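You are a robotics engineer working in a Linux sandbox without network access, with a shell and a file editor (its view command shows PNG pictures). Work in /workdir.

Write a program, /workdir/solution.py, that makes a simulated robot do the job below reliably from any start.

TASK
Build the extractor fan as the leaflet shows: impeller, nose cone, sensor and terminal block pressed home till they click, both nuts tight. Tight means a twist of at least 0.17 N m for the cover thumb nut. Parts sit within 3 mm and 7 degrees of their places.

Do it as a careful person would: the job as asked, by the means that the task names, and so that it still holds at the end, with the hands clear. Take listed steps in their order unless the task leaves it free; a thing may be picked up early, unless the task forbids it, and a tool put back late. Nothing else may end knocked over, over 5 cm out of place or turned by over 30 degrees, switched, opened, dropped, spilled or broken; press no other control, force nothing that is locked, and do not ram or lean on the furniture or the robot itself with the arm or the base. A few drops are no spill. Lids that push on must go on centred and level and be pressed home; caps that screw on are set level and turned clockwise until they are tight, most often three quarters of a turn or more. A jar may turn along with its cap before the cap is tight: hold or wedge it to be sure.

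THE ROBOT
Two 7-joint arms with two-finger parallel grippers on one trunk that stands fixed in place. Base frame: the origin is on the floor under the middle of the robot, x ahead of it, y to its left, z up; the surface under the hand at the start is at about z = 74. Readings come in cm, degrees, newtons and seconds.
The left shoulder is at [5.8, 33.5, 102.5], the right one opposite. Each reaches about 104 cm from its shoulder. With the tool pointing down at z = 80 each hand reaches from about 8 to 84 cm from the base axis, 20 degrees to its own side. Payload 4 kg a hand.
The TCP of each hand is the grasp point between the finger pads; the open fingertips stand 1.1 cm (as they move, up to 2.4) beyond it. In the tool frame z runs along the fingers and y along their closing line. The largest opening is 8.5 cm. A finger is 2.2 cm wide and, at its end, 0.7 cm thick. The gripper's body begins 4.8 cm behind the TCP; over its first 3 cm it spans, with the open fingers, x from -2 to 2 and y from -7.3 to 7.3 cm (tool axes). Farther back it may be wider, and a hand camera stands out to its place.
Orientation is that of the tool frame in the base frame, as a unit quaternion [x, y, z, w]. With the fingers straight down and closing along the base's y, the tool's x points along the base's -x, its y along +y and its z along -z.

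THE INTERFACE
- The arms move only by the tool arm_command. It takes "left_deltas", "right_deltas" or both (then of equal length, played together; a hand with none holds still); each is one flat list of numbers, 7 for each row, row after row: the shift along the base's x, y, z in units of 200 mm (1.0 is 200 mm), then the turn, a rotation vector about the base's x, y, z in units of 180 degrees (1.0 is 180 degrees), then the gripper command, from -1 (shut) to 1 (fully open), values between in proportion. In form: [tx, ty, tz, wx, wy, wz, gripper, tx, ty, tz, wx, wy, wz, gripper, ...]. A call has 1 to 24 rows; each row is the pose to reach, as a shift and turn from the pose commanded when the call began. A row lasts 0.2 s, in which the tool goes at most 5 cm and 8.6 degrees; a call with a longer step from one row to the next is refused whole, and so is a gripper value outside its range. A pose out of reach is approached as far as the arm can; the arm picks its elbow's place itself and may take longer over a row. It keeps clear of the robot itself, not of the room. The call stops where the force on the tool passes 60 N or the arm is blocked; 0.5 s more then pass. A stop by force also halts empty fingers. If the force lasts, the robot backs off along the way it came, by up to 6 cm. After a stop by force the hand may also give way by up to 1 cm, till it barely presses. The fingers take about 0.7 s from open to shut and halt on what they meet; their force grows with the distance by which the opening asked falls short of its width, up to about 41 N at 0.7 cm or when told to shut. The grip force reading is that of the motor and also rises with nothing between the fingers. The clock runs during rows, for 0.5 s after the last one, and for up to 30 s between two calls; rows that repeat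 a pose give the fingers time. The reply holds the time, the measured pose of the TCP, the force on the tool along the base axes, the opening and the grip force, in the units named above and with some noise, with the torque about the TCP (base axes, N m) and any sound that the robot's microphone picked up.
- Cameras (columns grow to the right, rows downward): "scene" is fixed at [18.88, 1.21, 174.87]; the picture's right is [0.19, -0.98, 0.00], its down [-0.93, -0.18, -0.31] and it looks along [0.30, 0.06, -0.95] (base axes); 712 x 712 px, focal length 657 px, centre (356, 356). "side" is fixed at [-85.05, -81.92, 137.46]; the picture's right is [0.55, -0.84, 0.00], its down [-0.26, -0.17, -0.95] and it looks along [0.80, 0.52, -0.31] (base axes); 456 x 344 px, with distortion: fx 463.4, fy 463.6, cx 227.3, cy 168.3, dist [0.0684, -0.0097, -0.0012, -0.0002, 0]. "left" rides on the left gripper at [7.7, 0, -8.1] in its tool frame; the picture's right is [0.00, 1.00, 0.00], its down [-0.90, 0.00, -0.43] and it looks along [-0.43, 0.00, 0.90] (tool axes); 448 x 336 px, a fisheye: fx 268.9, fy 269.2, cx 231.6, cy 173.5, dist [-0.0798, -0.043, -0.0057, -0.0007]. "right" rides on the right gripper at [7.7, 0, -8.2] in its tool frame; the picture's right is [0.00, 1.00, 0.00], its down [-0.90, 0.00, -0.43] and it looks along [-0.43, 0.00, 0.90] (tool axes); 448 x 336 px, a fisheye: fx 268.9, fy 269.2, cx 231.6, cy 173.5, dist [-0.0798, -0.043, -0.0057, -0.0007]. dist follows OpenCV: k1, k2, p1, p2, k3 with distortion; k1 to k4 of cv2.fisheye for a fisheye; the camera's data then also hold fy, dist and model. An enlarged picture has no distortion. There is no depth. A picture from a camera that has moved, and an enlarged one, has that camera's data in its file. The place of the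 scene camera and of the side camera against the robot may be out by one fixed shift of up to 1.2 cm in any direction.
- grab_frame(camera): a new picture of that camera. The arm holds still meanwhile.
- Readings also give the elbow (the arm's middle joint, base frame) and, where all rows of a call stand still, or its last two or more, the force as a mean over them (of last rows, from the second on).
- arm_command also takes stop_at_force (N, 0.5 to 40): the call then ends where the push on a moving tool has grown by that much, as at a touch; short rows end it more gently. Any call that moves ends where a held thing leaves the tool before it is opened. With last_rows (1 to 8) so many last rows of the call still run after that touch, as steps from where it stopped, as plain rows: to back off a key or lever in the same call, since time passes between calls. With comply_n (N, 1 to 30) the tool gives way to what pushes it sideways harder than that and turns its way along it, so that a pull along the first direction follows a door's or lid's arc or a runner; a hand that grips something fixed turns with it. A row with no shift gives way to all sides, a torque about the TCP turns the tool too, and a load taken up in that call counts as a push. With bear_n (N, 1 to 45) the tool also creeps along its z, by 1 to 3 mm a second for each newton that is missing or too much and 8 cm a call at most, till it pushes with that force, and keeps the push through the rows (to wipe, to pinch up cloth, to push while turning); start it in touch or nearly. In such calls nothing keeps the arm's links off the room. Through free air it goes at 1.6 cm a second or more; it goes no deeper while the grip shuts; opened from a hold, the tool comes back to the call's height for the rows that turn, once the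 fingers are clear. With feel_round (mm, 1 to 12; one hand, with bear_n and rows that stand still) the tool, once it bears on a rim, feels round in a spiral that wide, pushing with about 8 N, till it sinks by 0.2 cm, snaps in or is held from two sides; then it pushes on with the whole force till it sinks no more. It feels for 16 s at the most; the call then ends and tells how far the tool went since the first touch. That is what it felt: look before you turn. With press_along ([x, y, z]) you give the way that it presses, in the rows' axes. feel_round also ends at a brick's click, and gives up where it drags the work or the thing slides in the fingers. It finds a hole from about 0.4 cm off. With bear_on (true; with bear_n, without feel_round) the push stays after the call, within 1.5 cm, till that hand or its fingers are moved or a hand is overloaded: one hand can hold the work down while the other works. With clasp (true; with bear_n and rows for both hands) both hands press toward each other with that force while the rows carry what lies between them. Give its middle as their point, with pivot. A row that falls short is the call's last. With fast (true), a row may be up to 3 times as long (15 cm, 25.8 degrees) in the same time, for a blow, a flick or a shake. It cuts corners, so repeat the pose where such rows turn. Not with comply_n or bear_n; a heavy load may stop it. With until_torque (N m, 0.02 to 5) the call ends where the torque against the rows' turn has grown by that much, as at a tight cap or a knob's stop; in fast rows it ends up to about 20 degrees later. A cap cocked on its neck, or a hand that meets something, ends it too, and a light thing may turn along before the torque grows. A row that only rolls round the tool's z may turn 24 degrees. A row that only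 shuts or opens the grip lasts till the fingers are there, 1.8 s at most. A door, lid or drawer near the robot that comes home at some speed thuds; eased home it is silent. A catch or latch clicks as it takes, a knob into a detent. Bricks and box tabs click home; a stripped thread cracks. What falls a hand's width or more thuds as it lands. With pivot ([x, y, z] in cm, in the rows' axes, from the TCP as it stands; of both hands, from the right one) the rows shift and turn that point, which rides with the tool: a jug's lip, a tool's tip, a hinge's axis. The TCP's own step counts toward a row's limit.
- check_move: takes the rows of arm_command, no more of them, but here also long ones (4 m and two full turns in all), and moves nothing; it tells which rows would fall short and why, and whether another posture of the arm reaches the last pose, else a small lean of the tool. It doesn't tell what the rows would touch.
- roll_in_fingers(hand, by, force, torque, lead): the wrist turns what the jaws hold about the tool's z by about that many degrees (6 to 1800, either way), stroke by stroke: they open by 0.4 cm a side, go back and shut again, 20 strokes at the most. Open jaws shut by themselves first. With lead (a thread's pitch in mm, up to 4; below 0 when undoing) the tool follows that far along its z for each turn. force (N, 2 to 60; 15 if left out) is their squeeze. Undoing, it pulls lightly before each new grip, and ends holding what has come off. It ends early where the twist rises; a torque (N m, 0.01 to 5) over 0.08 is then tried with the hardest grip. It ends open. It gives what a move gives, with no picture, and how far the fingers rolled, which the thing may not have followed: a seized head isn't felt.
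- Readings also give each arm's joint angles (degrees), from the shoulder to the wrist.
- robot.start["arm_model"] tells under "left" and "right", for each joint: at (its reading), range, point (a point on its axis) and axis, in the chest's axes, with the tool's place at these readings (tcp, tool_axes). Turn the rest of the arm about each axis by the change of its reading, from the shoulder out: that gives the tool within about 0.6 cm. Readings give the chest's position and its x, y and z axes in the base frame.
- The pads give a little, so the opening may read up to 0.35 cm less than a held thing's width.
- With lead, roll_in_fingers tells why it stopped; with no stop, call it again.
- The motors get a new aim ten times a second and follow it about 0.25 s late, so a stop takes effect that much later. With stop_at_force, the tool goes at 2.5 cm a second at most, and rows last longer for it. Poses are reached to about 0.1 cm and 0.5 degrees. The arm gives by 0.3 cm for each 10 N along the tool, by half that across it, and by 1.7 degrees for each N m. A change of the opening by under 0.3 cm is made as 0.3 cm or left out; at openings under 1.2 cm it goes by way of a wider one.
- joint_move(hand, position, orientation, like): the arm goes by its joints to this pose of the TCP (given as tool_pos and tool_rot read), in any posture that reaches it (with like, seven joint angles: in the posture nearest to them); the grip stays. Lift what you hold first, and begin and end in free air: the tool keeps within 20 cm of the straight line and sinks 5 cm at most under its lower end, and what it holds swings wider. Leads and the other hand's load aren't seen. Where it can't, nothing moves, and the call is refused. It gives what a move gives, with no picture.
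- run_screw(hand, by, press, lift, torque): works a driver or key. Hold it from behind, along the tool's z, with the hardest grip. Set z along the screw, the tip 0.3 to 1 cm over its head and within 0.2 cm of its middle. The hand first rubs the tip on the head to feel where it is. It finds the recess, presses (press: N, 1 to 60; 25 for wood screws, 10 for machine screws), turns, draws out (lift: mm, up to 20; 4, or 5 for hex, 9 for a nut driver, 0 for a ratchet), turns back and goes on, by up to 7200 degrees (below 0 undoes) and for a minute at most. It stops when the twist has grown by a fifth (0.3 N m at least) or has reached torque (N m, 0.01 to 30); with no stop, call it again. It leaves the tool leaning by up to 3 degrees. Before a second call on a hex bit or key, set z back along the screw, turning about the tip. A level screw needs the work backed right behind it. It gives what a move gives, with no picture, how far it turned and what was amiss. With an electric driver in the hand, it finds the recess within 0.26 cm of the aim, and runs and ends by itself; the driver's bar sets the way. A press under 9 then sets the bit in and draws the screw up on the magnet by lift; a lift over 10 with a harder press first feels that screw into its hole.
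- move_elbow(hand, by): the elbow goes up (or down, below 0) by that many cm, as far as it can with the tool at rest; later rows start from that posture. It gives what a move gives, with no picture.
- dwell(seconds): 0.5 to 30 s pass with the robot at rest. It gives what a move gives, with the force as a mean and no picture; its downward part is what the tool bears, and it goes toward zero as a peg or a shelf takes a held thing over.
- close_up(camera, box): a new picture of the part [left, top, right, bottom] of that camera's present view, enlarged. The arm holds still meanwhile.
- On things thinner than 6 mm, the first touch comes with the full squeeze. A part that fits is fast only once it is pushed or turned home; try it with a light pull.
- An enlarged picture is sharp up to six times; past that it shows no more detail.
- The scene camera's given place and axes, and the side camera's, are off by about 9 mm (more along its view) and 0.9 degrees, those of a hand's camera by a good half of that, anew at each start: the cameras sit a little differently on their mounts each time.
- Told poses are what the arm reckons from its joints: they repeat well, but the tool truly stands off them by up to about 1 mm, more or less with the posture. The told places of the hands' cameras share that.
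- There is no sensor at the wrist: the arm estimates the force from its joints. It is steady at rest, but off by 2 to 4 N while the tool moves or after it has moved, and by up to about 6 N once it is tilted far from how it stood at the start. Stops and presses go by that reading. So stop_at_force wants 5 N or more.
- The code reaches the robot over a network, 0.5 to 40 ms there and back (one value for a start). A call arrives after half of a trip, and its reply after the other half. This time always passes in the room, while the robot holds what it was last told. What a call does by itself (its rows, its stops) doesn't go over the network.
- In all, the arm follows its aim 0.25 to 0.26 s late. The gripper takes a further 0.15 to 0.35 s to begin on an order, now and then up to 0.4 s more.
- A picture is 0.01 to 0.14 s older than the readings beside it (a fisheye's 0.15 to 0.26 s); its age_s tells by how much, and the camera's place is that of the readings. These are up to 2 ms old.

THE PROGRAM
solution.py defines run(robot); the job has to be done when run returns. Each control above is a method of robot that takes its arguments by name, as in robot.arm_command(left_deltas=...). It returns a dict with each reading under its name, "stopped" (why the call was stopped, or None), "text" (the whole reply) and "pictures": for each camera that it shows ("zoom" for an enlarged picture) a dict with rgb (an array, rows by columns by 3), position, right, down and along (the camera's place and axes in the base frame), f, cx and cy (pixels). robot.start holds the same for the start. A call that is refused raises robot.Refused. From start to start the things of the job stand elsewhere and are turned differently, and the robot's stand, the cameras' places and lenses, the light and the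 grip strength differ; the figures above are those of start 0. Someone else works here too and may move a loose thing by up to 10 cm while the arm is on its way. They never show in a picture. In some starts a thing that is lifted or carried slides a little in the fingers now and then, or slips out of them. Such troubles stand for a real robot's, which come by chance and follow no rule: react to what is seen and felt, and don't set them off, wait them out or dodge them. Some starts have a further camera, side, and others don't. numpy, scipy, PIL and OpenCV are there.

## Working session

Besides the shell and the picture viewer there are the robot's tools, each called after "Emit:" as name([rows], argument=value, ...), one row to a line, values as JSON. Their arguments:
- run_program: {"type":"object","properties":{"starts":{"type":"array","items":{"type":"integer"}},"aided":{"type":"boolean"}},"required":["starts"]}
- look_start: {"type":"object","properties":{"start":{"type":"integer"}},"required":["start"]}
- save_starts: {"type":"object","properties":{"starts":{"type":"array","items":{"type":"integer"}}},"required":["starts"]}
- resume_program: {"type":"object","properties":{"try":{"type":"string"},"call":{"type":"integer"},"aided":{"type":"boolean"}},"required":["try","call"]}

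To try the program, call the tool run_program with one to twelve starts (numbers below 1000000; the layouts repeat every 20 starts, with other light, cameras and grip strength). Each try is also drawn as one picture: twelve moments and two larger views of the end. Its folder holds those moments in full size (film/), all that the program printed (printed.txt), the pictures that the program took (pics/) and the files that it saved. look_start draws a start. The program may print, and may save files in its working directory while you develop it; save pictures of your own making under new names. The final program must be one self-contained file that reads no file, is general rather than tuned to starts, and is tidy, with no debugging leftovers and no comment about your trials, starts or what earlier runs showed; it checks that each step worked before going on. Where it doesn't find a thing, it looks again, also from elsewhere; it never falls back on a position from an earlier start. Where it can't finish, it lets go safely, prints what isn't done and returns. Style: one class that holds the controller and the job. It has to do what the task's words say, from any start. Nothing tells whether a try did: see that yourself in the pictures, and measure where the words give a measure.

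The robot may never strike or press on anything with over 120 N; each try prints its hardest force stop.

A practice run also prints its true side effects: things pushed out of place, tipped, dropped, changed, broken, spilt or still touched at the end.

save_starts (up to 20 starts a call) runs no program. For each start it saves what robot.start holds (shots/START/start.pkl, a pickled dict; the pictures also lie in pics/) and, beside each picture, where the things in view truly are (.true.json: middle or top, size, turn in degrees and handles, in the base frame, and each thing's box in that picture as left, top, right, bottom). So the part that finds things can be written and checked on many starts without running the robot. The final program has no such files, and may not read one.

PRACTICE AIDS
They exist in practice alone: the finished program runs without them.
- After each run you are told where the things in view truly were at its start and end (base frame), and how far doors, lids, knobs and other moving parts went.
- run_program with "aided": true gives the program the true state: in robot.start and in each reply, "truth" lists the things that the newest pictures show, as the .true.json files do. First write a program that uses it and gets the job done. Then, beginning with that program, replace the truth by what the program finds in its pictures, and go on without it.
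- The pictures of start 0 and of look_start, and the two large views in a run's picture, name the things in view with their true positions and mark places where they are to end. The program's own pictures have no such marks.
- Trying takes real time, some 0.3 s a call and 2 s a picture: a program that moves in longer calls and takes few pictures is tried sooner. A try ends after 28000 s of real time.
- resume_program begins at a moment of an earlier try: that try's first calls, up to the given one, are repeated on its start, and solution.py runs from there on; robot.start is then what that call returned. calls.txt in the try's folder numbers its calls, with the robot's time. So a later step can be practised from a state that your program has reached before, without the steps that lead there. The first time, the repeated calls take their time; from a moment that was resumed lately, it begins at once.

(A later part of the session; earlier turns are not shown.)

```bash
cd /workdir && sed -n 800,1151p dev/core.py; cat dev/harness.py dev/off.py dev/truth.py
```

```text
        outward = (0, 20 * np.sign(home[1] - plate[1]), 0)
        for centre in (plate, (home + plate) / 2, home + outward, home - (12, 0, 0), home + (12, 0, 0),
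                       2 * plate - home):
            if self.spot(self.overview(self.hand_for(centre), centre), name, centre, 16, rests(name)):
                return
        raise Mishap(f'the {name} was not found')

    def inspect(self, hand, name):
        """Measures a loose part from close by; returns how far it is from where it was thought to be."""
        known = self.where[name]
        centre = middle(name, known)
        view = self.picture(hand, centre, 2 * SHAPES[name].radius + 3.5)
        rest = shift(z=-self.floor(centre)) @ known
        score, seen = self.scan(view, name, rest, np.r_[centre[:2], self.floor(centre)], 1.5, fine=True)[0]
        away = norm(middle(name, seen) - centre)
        pose, share = self.fit([view], name, known if away < .4 else seen, window=.4)
        if share < .45:
            del self.where[name]
            raise Mishap(f'the {name} is not where it was')
        self.where[name] = pose
        return away

    def check_plate(self, hand, point, size):
        """Measures the plate afresh round a point, by the cover once that is on."""
        name = 'cover' if 'cover' in self.seated else 'plate'
        seat = self.seated.get(name, np.eye(4))
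        view = self.picture(hand, point, size)
        pose, share = self.fit([view], name, level(self.where['plate'], self.table_for[hand]) @ seat,
                               (.5, .5, .02, .05, .05, 2), .4)
        if share < .4:
            raise Mishap('the back plate is not where it was')
        self.where['plate'] = plate = pose @ inv(seat)
        self.where.update({part: plate @ place for part, place in self.seated.items()})

    def check_load(self, hand):
        """Measures how the part sits in the fingers, where it may have slid."""
        load = self.held[hand]
        name = load.name
        view = self.picture(hand, middle(name, self.pose(hand) @ load.pose), 2 * SHAPES[name].radius + 2)
        known, axes = view.tool @ load.pose, view.tool[:3, :3]
        pose, share = self.fit([view], name, known, (.3, .05, .01, .3, .3, 2), .3, axes)
        slid, slid_share = self.fit([view], name, known, (.5, .05, .5, .5, 8, 2), .8, axes)
        if norm(middle(name, pose) - middle(name, known)) > .1 or share < slid_share - .1:
            pose, share = slid, slid_share
        if share < .4:
            raise Mishap(f'the {name} sits askew in the fingers')
        load.pose = inv(view.tool) @ pose

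    def find_top(self, hand, name):
        """Looks at the narrow sides of a lying part till it sees the marks of its top face."""
        centring = shift(z=SHAPES[name].height / 2)
        known = self.where[name]
        for angle in (0, 180) if name == 'sensor' else (0, 180, 90, 270):
            pose = known @ centring @ turn(x=angle) @ inv(centring)
            toward, centre = pose[:3, 2], middle(name, pose)
            heading = np.clip(azimuth(toward) * SIDE[hand], -140, 110) * SIDE[hand]
            tool = pointing_down((0, 0, 0), heading)
            tool[:3, 3] = centre + 11 * toward + (0, 0, 15.5) - carry(tool, MOUNT[:3, 3])
            self.travel(hand, tool, 8.5)
            view = self.picture(hand, centre, 6)
            pose, share = self.fit([view], name, pose, window=.4)
            if share < .45:
                del self.where[name]
                raise Mishap(f'the {name} is not where it was')
            if (self.marks(view, name, pose) or 0) > .12:
                self.where[name] = pose
                return
        raise Mishap(f'the top of the {name} was not found')

    # ------------------------------------------------------------ planning

    def twins(self, name):
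        """The turns about its axis that leave a part as it was."""
        period = SHAPES[name].period
        return [turn(z=angle) for angle in range(0, 360, 180 if period == 180 else 15)]

    def cost(self, hand, tool, opening, ignore):
        """Under 1 for a pose with room round the hand and an easy posture; 10 and more if not possible."""
        strain = self.strain(hand, tool)
        if strain >= 1:
            return 20 + strain
        room = self.clearance(carry(tool, wire(gripper(opening))), ignore)
        return (10 - room if room < .05 else .3 / room) + 2 * strain ** 2

    def placing(self, hand, name, grip, width):
        """(cost, twin) of the best way to seat a part that lies in the hand at the pose `grip`."""
        seat = self.where['plate'] @ STEPS[name].seat
        return min(((self.cost(hand, seat @ twin @ inv(grip), width + .7, ['motor', 'impeller']), twin)
                    for twin in self.twins(name)), key=lambda pair: pair[0])

    def upright_grasps(self, hand, name, pose):
        """(tool pose, width, further cost) of the grasps from which an upright part can be seated."""
        grasps = []
        for heading, width, height in STEPS[name].grips:
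            for lean in (0, -12, 12, -24, 24):
                tip = pointing_down((0, 0, height + 1.1 * np.sin(np.radians(abs(lean)))), heading, lean)
                tool = tip @ shift(z=-fingertip(width))
                further = abs(lean) / 12 + self.placing(hand, name, inv(tool), width)[0]
                grasps += [(level(pose, pose[2, 3]) @ twin @ tool, width, further) for twin in self.twins(name)]
        return grasps

    def lying(self, name, pose):
        """For a part on its side: its frame spun so that x points down, its half sizes and its length."""
        axis = pose[:3, 2] * (1, 1, 0) / norm(pose[:2, 2])
        spun = shift(*pose[:3, 3])
        spun[:3, :3] = np.c_[(0, 0, -1), np.cross(axis, (0, 0, -1)), axis]
        return (spun, *carry(inv(spun) @ pose, SHAPES[name].edges[:, :3]).max(0))

    def slanted_grasps(self, hand, name, pose):
        """Grasps of a lying part that lean over its top end, so that a quarter turn stands it up."""
        spun, depth, half, length = self.lying(name, pose)
        tip = pointing_down((min(depth - .7, .5), 0, max(.44 * length, 1.1)), 0, 60)
        return [(spun @ tip @ shift(z=-fingertip(2 * half)), 2 * half, 0)]

    def flat_grasps(self, hand, name, pose):
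        """Grasps of a lying part from straight above, across it or lengthwise."""
        spun, depth, half, length = self.lying(name, pose)
        centre = carry(spun, (0, 0, length / 2))
        return [(pointing_down(centre + (0, 0, height - depth + fingertip(width)), azimuth(spun[:, 2]) + heading)
                 @ shift(x=aside), width, abs(aside))
                for heading, width in ((0, 2 * half), (180, 2 * half), (90, length), (270, length))
                for height in (.2, .45) for aside in (0, -.45, .45)]

    def choose(self, hand, name, grasps, pose):
        """The best grasp of a part at a pose, with the opening at which to come in."""
        best = Record(cost=np.inf)
        for tool, width, further in sorted(grasps(hand, name, pose), key=lambda grasp: grasp[2]):
            further += norm(turn_between(self.pose(hand), tool)) / 900
            for gap in (1.4, .7, .3):
                if further + .3 / gap < best.cost:
                    cost = further + .3 / gap + self.cost(hand, tool, width + gap, [name])
                    if cost < best.cost:
                        best = Record(tool=tool, width=width, opening=width + gap, cost=cost)
        return best

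    def free_spots(self, hand, lean):
        """Tool poses, with their costs, that set the load down on a clear part of its tray."""
        load = self.held[hand]
        tray, points = self.where[STEPS[load.name].tray], carry(load.pose, SHAPES[load.name].edges[:, :3])
        options = []
        for x in np.linspace(-7, 7, 5):
            for y in np.linspace(-10, 10, 6):
                spot = carry(tray, (x, y, 1.))
                if self.clearance(spot + circle(2, 0)[:, :3]) < 1.5:
                    continue
                for heading in range(-150, 151, 30):
                    tool = pointing_down((0, 0, 0), heading, lean)
                    turned = carry(tool, points)
                    tool[:3, 3] = (*spot[:2] - turned[:, :2].mean(0), self.table + TRAY_FLOOR - turned[:, 2].min())
                    cost = self.cost(hand, tool, load.width + 1.4, [])
                    if cost < 10:
                        options.append(Record(tool=tool, cost=cost))
        if not options:
            raise Mishap(f'no room to set the {load.name} down')
        return options

    # ------------------------------------------------------------ handling

    def pick(self, hand, name, grasps):
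        """Takes a part, after a last look at it from just above."""
        for _ in range(4):
            planned = self.where[name]
            grasp = self.choose(hand, name, grasps, planned)
            if grasp.cost >= 10:
                raise Mishap(f'no way to take the {name}')
            top = carry(planned, SHAPES[name].edges[:, :3])[:, 2].max()
            lift = shift(z=top + 1.5 - carry(grasp.tool, wire(gripper(grasp.width)))[:, 2].min())
            self.travel(hand, lift @ grasp.tool, grasp.opening)
            if self.inspect(hand, name) < .4:
                break
        else:
            raise Mishap(f'the {name} does not stay put')
        tool = self.where[name] @ inv(planned) @ grasp.tool
        self.move(hand, lift @ tool)
        self.move(hand, tool, .5, stop_at_force=10)
        lying = self.where.pop(name)
        if norm(self.pose(hand)[:3, 3] - tool[:3, 3]) > .3:
            raise Mishap(f'the fingers met something at the {name}')
        if abs(self.grip(hand, 0) - grasp.width + .1) > .35:
            raise Mishap(f'the fingers missed the {name}')
        view = self.picture(hand, middle(name, lying), 2 * SHAPES[name].radius + 2)
        grip = inv(view.tool) @ lying
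        grip[1, 3] -= middle(name, grip)[1]
        lying, _ = self.fit([view], name, view.tool @ grip, (.2, .2, .01, .1, .1, 3))
        self.held[hand] = Record(name=name, pose=inv(view.tool) @ lying, width=grasp.width)
        self.move(hand, shift(z=2) @ self.aim[hand], 1.)

    def put(self, hand, tool):
        """Sets the load down on the tray."""
        load = self.held[hand]
        self.travel(hand, shift(z=1.5) @ tool)
        self.move(hand, shift(z=-.3) @ tool, .2, stop_at_force=6)
        self.where[load.name] = tool @ load.pose
        self.back_off(hand, load.width + 1.4)

    def stand_up(self, hand, name):
        """Stands a lying part on its foot, first turning it on the tray if its top is hard to get at."""
        if STEPS[name].flat:
            self.find_top(hand, name)
        if self.choose(hand, name, self.slanted_grasps, self.where[name]).cost > 3:
            self.pick(hand, name, self.flat_grasps)
            grip = self.held[hand].pose
            self.put(hand, min(self.free_spots(hand, 0), key=lambda spot: spot.cost + self.choose(
                hand, name, self.slanted_grasps, spot.tool @ grip).cost).tool)
        self.pick(hand, name, self.slanted_grasps)
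        self.put(hand, min(self.free_spots(hand, 60), key=lambda spot: spot.cost).tool)
        self.where[name] = level(self.where[name], self.table + TRAY_FLOOR)

    def insert(self, hand):
        """Lowers the load into its seat, presses it home and lets go."""
        load = self.held[hand]
        name, job = load.name, STEPS[load.name]
        place = job.seat @ self.placing(hand, name, load.pose, load.width)[1]
        hover = 9.3 if name == 'cover' else max(job.depth + 1.3, HEADROOM + .2 - job.seat[2, 3])
        aside, size = (6, 20) if name == 'cover' else (0, 12)

        def goal(height):
            return shift(z=height) @ self.where['plate'] @ place @ inv(load.pose)

        def gap():
            return self.pose(hand)[2, 3] - goal(0)[2, 3]

        for nudge in ((0, 0), (0, 0), (.1, 0), (-.1, 0), (0, .1), (0, -.1)):
            self.travel(hand, shift(*-aside * goal(0)[:2, 0]) @ goal(hover))
            self.check_load(hand)
            self.check_plate(hand, (self.where['plate'] @ place)[:3, 3] + (0, 0, .5), size)
            nudge = shift(*nudge)
            self.move(hand, goal(hover) @ nudge)
            self.heard.clear()
            if not self.move(hand, goal(job.depth + .3) @ nudge, .5, stop_at_force=8)['stopped']:
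                self.move(hand, goal(-.3) @ nudge, .2, stop_at_force=8)
            if gap() < job.depth - .22:
                break
        else:
            raise Mishap(f'the {name} does not go into its seat')
        for force in () if SHAPES[name] is NUT else (20, 30, 40):
            if 'snap' in self.heard if job.clicks else gap() < .12:
                break
            self.move(hand, goal(-1.6) @ nudge, .2, stop_at_force=force)
        self.seated[name] = place
        self.where[name] = self.where['plate'] @ place
        self.back_off(hand, load.width + .7)

    def standing_proud(self, hand, name):
        """How high over its seat a part sits, from a picture."""
        known = self.where[name]
        view = self.picture(hand, middle(name, known), 2 * SHAPES[name].radius + 2.5)
        guess = shift(z=.4 * (SHAPES[name] is NUT)) @ known
        pose, share = self.fit([view], name, guess, (.02, .02, .5, 1, 1, 5), .5)
        if share < .4:
            del self.seated[name], self.where[name]
            raise Mishap(f'the {name} is not in its seat')
        return pose[2, 3] - known[2, 3]

    def press_home(self, hand, name):
        """Presses on a seated part with shut fingers."""
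        tool = pointing_down(carry(self.where[name], (0, 0, SHAPES[name].height + fingertip(0))),
                             azimuth(self.pose(hand)[:, 0]))
        self.travel(hand, shift(z=2) @ tool, 0)
        self.move(hand, shift(z=-.3) @ tool, .2, stop_at_force=6)
        self.move(hand, shift(z=-1.6) @ self.aim[hand], .2)
        self.move(hand, shift(z=3) @ tool, 1.)
        self.grip(hand, 8.5)

    def screw_on(self, name):
        """Runs a nut down its stud till it sits on the cover, then tightens it."""
        tool = pointing_down(carry(self.where[name], (0, 0, 1.1 + fingertip(2.5))))
        hand = min(SIDE, key=lambda hand: self.strain(hand, tool) + .15 * (hand not in self.busy))
        heading, resists, gap = 40 - 25 * SIDE[hand], False, .7
        for _ in range(12):
            def grip(height):
                return pointing_down(carry(self.where[name], (0, 0, 1.1 + fingertip(2.5) + height)), heading)

            self.travel(hand, grip(gap + 3), 3.9)
            self.check_plate(hand, self.where[name][:3, 3], 13)
            gap = self.standing_proud(hand, name)
            down = resists and gap < .15
            self.move(hand, grip(gap + 3))
            self.move(hand, grip(gap), .5, stop_at_force=8)
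            by, force, torque = (60, 40, TIGHT) if down else (900, 20, .08)
            reply = self.call('roll_in_fingers', hand=hand, by=by, force=force, torque=torque,
                              lead=10 * THREAD_PITCH)
            self.aim[hand] = self.pose(hand)
            self.back_off(hand, 3.9)
            self.aim[hand] = self.pose(hand)
            resists = down or 'twist' in str(reply['stopped'])
            if down and 'twist' in str(reply['stopped']):
                return
        raise Mishap(f'the {name} does not get tight')

    # ------------------------------------------------------------ the job

    def prepare(self):
        """Calibrates each hand on the empty plate and takes stock of the tray on its side."""
        centre = np.array([50., 2.])
        for hand, tray in (('right', 'cover tray'), ('left', 'parts tray')):
            self.calibrate(hand, centre)
            centre = self.where['plate'][:3, 3]
            self.take_stock(self.find_tray(tray, SIDE[hand]), tray)
        if 'timer board' in self.where:
            self.where['holder'] = self.where['timer board']

    def install(self, name):
        """One attempt at a step of the leaflet, from wherever the part now is."""
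        if name not in self.seated:
            if name not in self.where:
                self.search(name)
            hand = 'left' if STEPS[name].tray == 'parts tray' else 'right'
            if self.where[name][2, 2] < .9:
                self.stand_up(hand, name)
            self.pick(hand, name, self.upright_grasps)
            self.insert(hand)
            proud = self.standing_proud(hand, name)
            if SHAPES[name] is not NUT and (proud > .3 or STEPS[name].clicks and 'snap' not in self.heard):
                self.press_home(hand, name)
                if self.standing_proud(hand, name) > .3:
                    raise Mishap(f'the {name} is not home')
        if SHAPES[name] is NUT:
            self.screw_on(name)

    def recover(self):
        """Frees the hands after a mishap."""
        for hand in self.busy.copy():
            if self.held[hand]:
                self.put(hand, min(self.free_spots(hand, 0), key=lambda spot: spot.cost).tool)
            else:
                self.back_off(hand, min(max(self.read(hand, 'opening') + 1, 3), 8.5), 4)

    def build(self):
        try:
            self.prepare()
            for name in list(STEPS)[len(self.finished):]:
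                for _ in range(5):
                    try:
                        self.install(name)
                        self.finished.append(name)
                        break
                    except Mishap as mishap:
                        print(f'{name}: {mishap}')
                        self.recover()
                else:
                    break
        except (Mishap, self.robot.Refused) as trouble:
            print(trouble)
        for hand in self.busy.copy():
            self.park(hand)
        left_over = [name for name in STEPS if name not in self.finished]
        print('Not done: ' + ', '.join(left_over) if left_over else 'The fan is built.')


def run(robot):
    FanBuilder(robot).build()


# ================= dev harness =================
import pickle, time, os, traceback, builtins
from PIL import Image
TN={'plate':'fan back plate','parts tray':'fan parts tray','cover tray':'fan cover tray','motor':'fan motor','impeller':'impeller','nose cone':'nose cone','timer board':'timer board','capacitor':'capacitor','sensor':'humidity sensor','terminal block':'terminal block','cover':'fan cover','first nut':'cover thumb nut','second nut':'cover thumb nut'}
np.set_printoptions(precision=2,suppress=True,linewidth=200,legacy='1.25')
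LOG=[]
def log(*a):
    if not LOG: LOG.append(open('log.txt','a'))
    LOG[0].write(' '.join(f'{x:.2f}' if isinstance(x,(float,np.floating)) else str(x) for x in a)+'\n'); LOG[0].flush()
def print(*a): builtins.print(*a); log('!!',*a)
class Spy:
    def __init__(s,r): s.r=r; s.start=r.start; s.Refused=r.Refused; s.n=0; s.truth={}; s.fresh={}; s.note(r.start)
    def note(s,rep):
        for t in rep.get('truth') or []:
            if t['name']!='cover thumb nut': s.truth[t['name']]=t; s.fresh[t['name']]=s.n
        n=[t for t in rep.get('truth') or [] if t['name']=='cover thumb nut']
        if n: s.truth['nuts']=n; s.fresh['cover thumb nut']=s.n
    def __getattr__(s,k):
        def f(**a):
            try: rep=getattr(s.r,k)(**a)
            except s.Refused as e: s.n+=1; log(s.n,k,'REFUSED',e); raise
            s.n+=1; s.note(rep)
            h=a.get('hand') or ('left' if 'left_deltas' in a else 'right' if 'right_deltas' in a else None)
            line=f"{s.n} {k} { {x:(len(v)//7 if x.endswith('deltas') else v) for x,v in a.items()} }"
            if h: line+=f" t={rep.get('time')} pos={rep.get(h+'_tool_pos')} F={rep.get(h+'_ft_force')} T={rep.get(h+'_ft_torque')} w={rep.get(h+'_opening')} g={rep.get(h+'_gripper_force')} q={rep.get(h+'_joint angles')}"
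            extra=[l[:150] for l in rep['text'].split('\n') if not l.startswith(('left','right','time','chest','truth'))] if k not in('close_up','grab_frame') else []
            log(line+(' || '+' '.join(extra) if extra else ''))
            return rep
        return f
class Dev(FanBuilder):
    keep=True; depth=0
    def __init__(s,robot):
        if 'pictures' not in robot.start or 'arm_model' not in robot.start or robot.start.get('time',0)>0:
            s.robot=None; s.raw=robot; return
        super().__init__(Spy(robot)); s.start0={k:v for k,v in robot.start.items() if k in('arm_model','chest position')}
    def log(s,*a): log('#',*a)
    def mark(s,tag):
        s.call('dwell',seconds=.5); st={k:v for k,v in s.__dict__.items() if k not in('robot','raw')}; st['n']=s.robot.n
        st['readings']={k:v for k,v in s.readings.items() if k!='pictures'}
        pickle.dump(st,open(f'mark_{s.robot.n}.pkl','wb')); s.log('MARK',tag,s.robot.n,'t',s.readings['time'],'cpu',time.process_time())
    def resume(s,path):
        st=pickle.load(open(path,'rb')); now=s.raw.start; s.robot=Spy(s.raw); s.robot.n=st.pop('n')
        s.__dict__.update(st); s.robot.start=s.start0; s.readings.update(now)
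    def picture(s,hand,point,size):
        v=super().picture(hand,point,size); v.n=s.robot.n
        if s.keep:
            d=dict(v.__dict__); d.pop('image'); d['rgb']=cv2.imencode('.jpg',v.rgb,[1,97,cv2.IMWRITE_JPEG_SAMPLING_FACTOR,cv2.IMWRITE_JPEG_SAMPLING_FACTOR_444])[1]
            pickle.dump(dict(view=d,mount=dict(s.mount),white=dict(s.white),where=dict(s.where),held=dict(s.held),seated=dict(s.seated),table=s.table,truth=dict(s.robot.truth)),open(f'view{s.robot.n:04d}.pkl','wb'))
        return v
    def draw(s,view,name,pose,tag=''):
        im=cv2.resize((255*(view.rgb/255)**.7).astype(np.uint8),None,fx=1.5,fy=1.5,interpolation=cv2.INTER_CUBIC)
        for nm,ps in (zip(name,pose) if isinstance(name,list) else [(name,pose)]):
            E=outline(SHAPES[nm],carry(inv(ps),s.camera(view)[:3,3])); P=carry(ps,E[:,:3]); P=P[s.in_sight(view,P,nm)]
            for u in (s.project(view,P)[0]+.5)*1.5-.5: cv2.circle(im,tuple(np.round(u*16).astype(int)),14,(255,0,255),-1,cv2.LINE_AA,4)
        if tag is not None: Image.fromarray(im).save(f'd{view.n:04d}{tag}.jpg',quality=85)
        return im
    def err(s,name,pose):
        c=carry(pose,(0,0,SHAPES[name].height/2)); T=s.robot.truth
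        L=T.get('nuts',[]) if 'nut' in name else [T[TN[name]]] if TN.get(name) in T else []
        if not L: return ''
        t=min(L,key=lambda t:norm(c-t['centre'])); return f"| err{(c-t['centre']).round(2)} yaw={t['yaw']} tilt={t['tilt']} foot={t['foot_top_z'][0]}"
    def fit(s,views,name,guess,spread=RESTING,window=.3,axes=np.eye(3),calibrate=False):
        p,sh=super().fit(views,name,guess,spread,window,axes,calibrate)
        who=traceback.extract_stack(limit=2)[0].name
        if who!='calibrate' or calibrate:
            s.log(f'fit[{who}]',name,float(sh),axes.T@(middle(name,p)-middle(name,guess)),(axes.T@turn_between(guess,p)).round(1),s.err(name,p))
            if s.keep and who!='spot': s.draw(views[0],name,p)
        if calibrate: m=inv(MOUNT)@s.mount[views[0].hand]; s.log('mount',len(views),m[:3,3],turn_between(np.eye(4),m),'table',p[2,3],'bright',views[1].rgb.mean(),'noise',views[1].noise)
        return p,sh
    def scan(s,view,name,*a,**k):
        s.depth+=1
        try: r=super().scan(view,name,*a,**k)
        finally: s.depth-=1
        who=traceback.extract_stack(limit=2)[0].name
        if not s.depth and (who!='calibrate' or len(r)>1): s.log(f'scan[{who}]',name,np.array([x for x,_ in r]),s.err(name,r[0][1]))
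        return r
    def take_stock(s,view,tray):
        super().take_stock(view,tray); N=[n for n in s.where if not n.startswith(('behind','holder'))]; s.draw(view,N,[s.where[n] for n in N])
    def marks(s,*a):
        r=super().marks(*a); s.log('marks',r); return r
    def choose(s,hand,name,grasps,pose):
        g=super().choose(hand,name,grasps,pose); who=traceback.extract_stack(limit=2)[0].name
        if who!='<lambda>' and hasattr(g,'tool'): s.log('choose',who,hand,name,grasps.__name__,g.cost,'open',g.opening,'hd',round(azimuth(g.tool[:,0])),'lean',round(np.degrees(np.arcsin(g.tool[2,0]))),np.round(s.posture(hand,g.tool)))
        return g
    def install(s,name):
        s.mark('install '+name); return super().install(name)
    def insert(s,hand):
        s.mark('insert'); return super().insert(hand)
    def screw_on(s,name):
        s.mark('screw'); super().screw_on(name)
        h=list(s.busy)[0]; s.picture(h,s.where[name][:3,3],13); s.log('nut end',s.err(name,s.where[name]),s.err('cover',s.where['cover']))
    def prepare(s):
        if not s.where: super().prepare()
def main(robot,path=None):
    s=Dev(robot)
    if path: s.resume(path)
    try: s.build()
    except Exception: print(traceback.format_exc()); raise
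    s.log('END t',s.readings['time'],'cpu',time.process_time())
"""offline plan check on the true layouts"""
import sys,pickle,time; sys.path[:0]=['/workdir/dev']
from core import *
from truth import things
TN={'plate':'fan back plate','parts tray':'fan parts tray','cover tray':'fan cover tray','motor':'fan motor','impeller':'impeller','nose cone':'nose cone','timer board':'timer board','capacitor':'capacitor','sensor':'humidity sensor','terminal block':'terminal block','cover':'fan cover'}
def world(S):
    s=FanBuilder(Record(start=pickle.load(open(f'/workdir/shots/{S}/start.pkl','rb')))); T=things(S)
    L=[(n,T.get(t)) for n,t in TN.items()]+list(zip(('first nut','second nut'),T['cover thumb nut']))
    for n,t in L:
        if t is None: continue
        if n in STEPS and STEPS[n].flat: s.where[n]=shift(*t['centre'][:2],75.)@turn(z=t['yaw'])@turn(y=90)@shift(z=-SHAPES[n].height/2)
        else: s.where[n]=shift(*t['centre'][:2],74.4 if n in STEPS else 74.)@turn(z=t['yaw'])
    for tray in('parts tray','cover tray'):
        pose=s.where[tray]; angle=max((0,90,180,270),key=lambda a:(pose@turn(z=a))[0,0]); s.where['behind '+tray]=pose@turn(z=angle)@shift(x=18 if angle%180 else 15)@turn(y=27)
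    s.where['holder']=s.where['timer board']
    return s
if __name__=='__main__':
  for S in range(20):
    s=world(S); out=[]; t=time.time()
    for n,job in STEPS.items():
        h='left' if job.tray=='parts tray' else 'right'
        if job.flat:
            g=s.choose(h,n,s.flat_grasps,s.where[n]); out.append(f'{n[:4]}(flat {g.cost:.1f})'); s.where[n]=s.where['parts tray']@shift(z=.4)
        g=s.choose(h,n,s.upright_grasps,s.where[n]); out.append(f"{n[:4]} {g.cost:.1f}/{np.degrees(np.arcsin(g.tool[2,0])):.0f}")
        s.seated[n]=job.seat; s.where[n]=s.where['plate']@job.seat
    print(S,' '.join(out),round(time.time()-t,1))
import json,glob,numpy as np
def things(S):
    out={}
    for f in sorted(glob.glob(f'/workdir/shots/{S%20}/pics/*.true.json')):
        for t in json.load(open(f))['things']:
            n=t['name']
            if n=='cover thumb nut':
                L=out.setdefault(n,[])
                if not any(np.allclose(t['centre'],u['centre']) for u in L): L.append(t)
            else: out[n]=t
    return out
```

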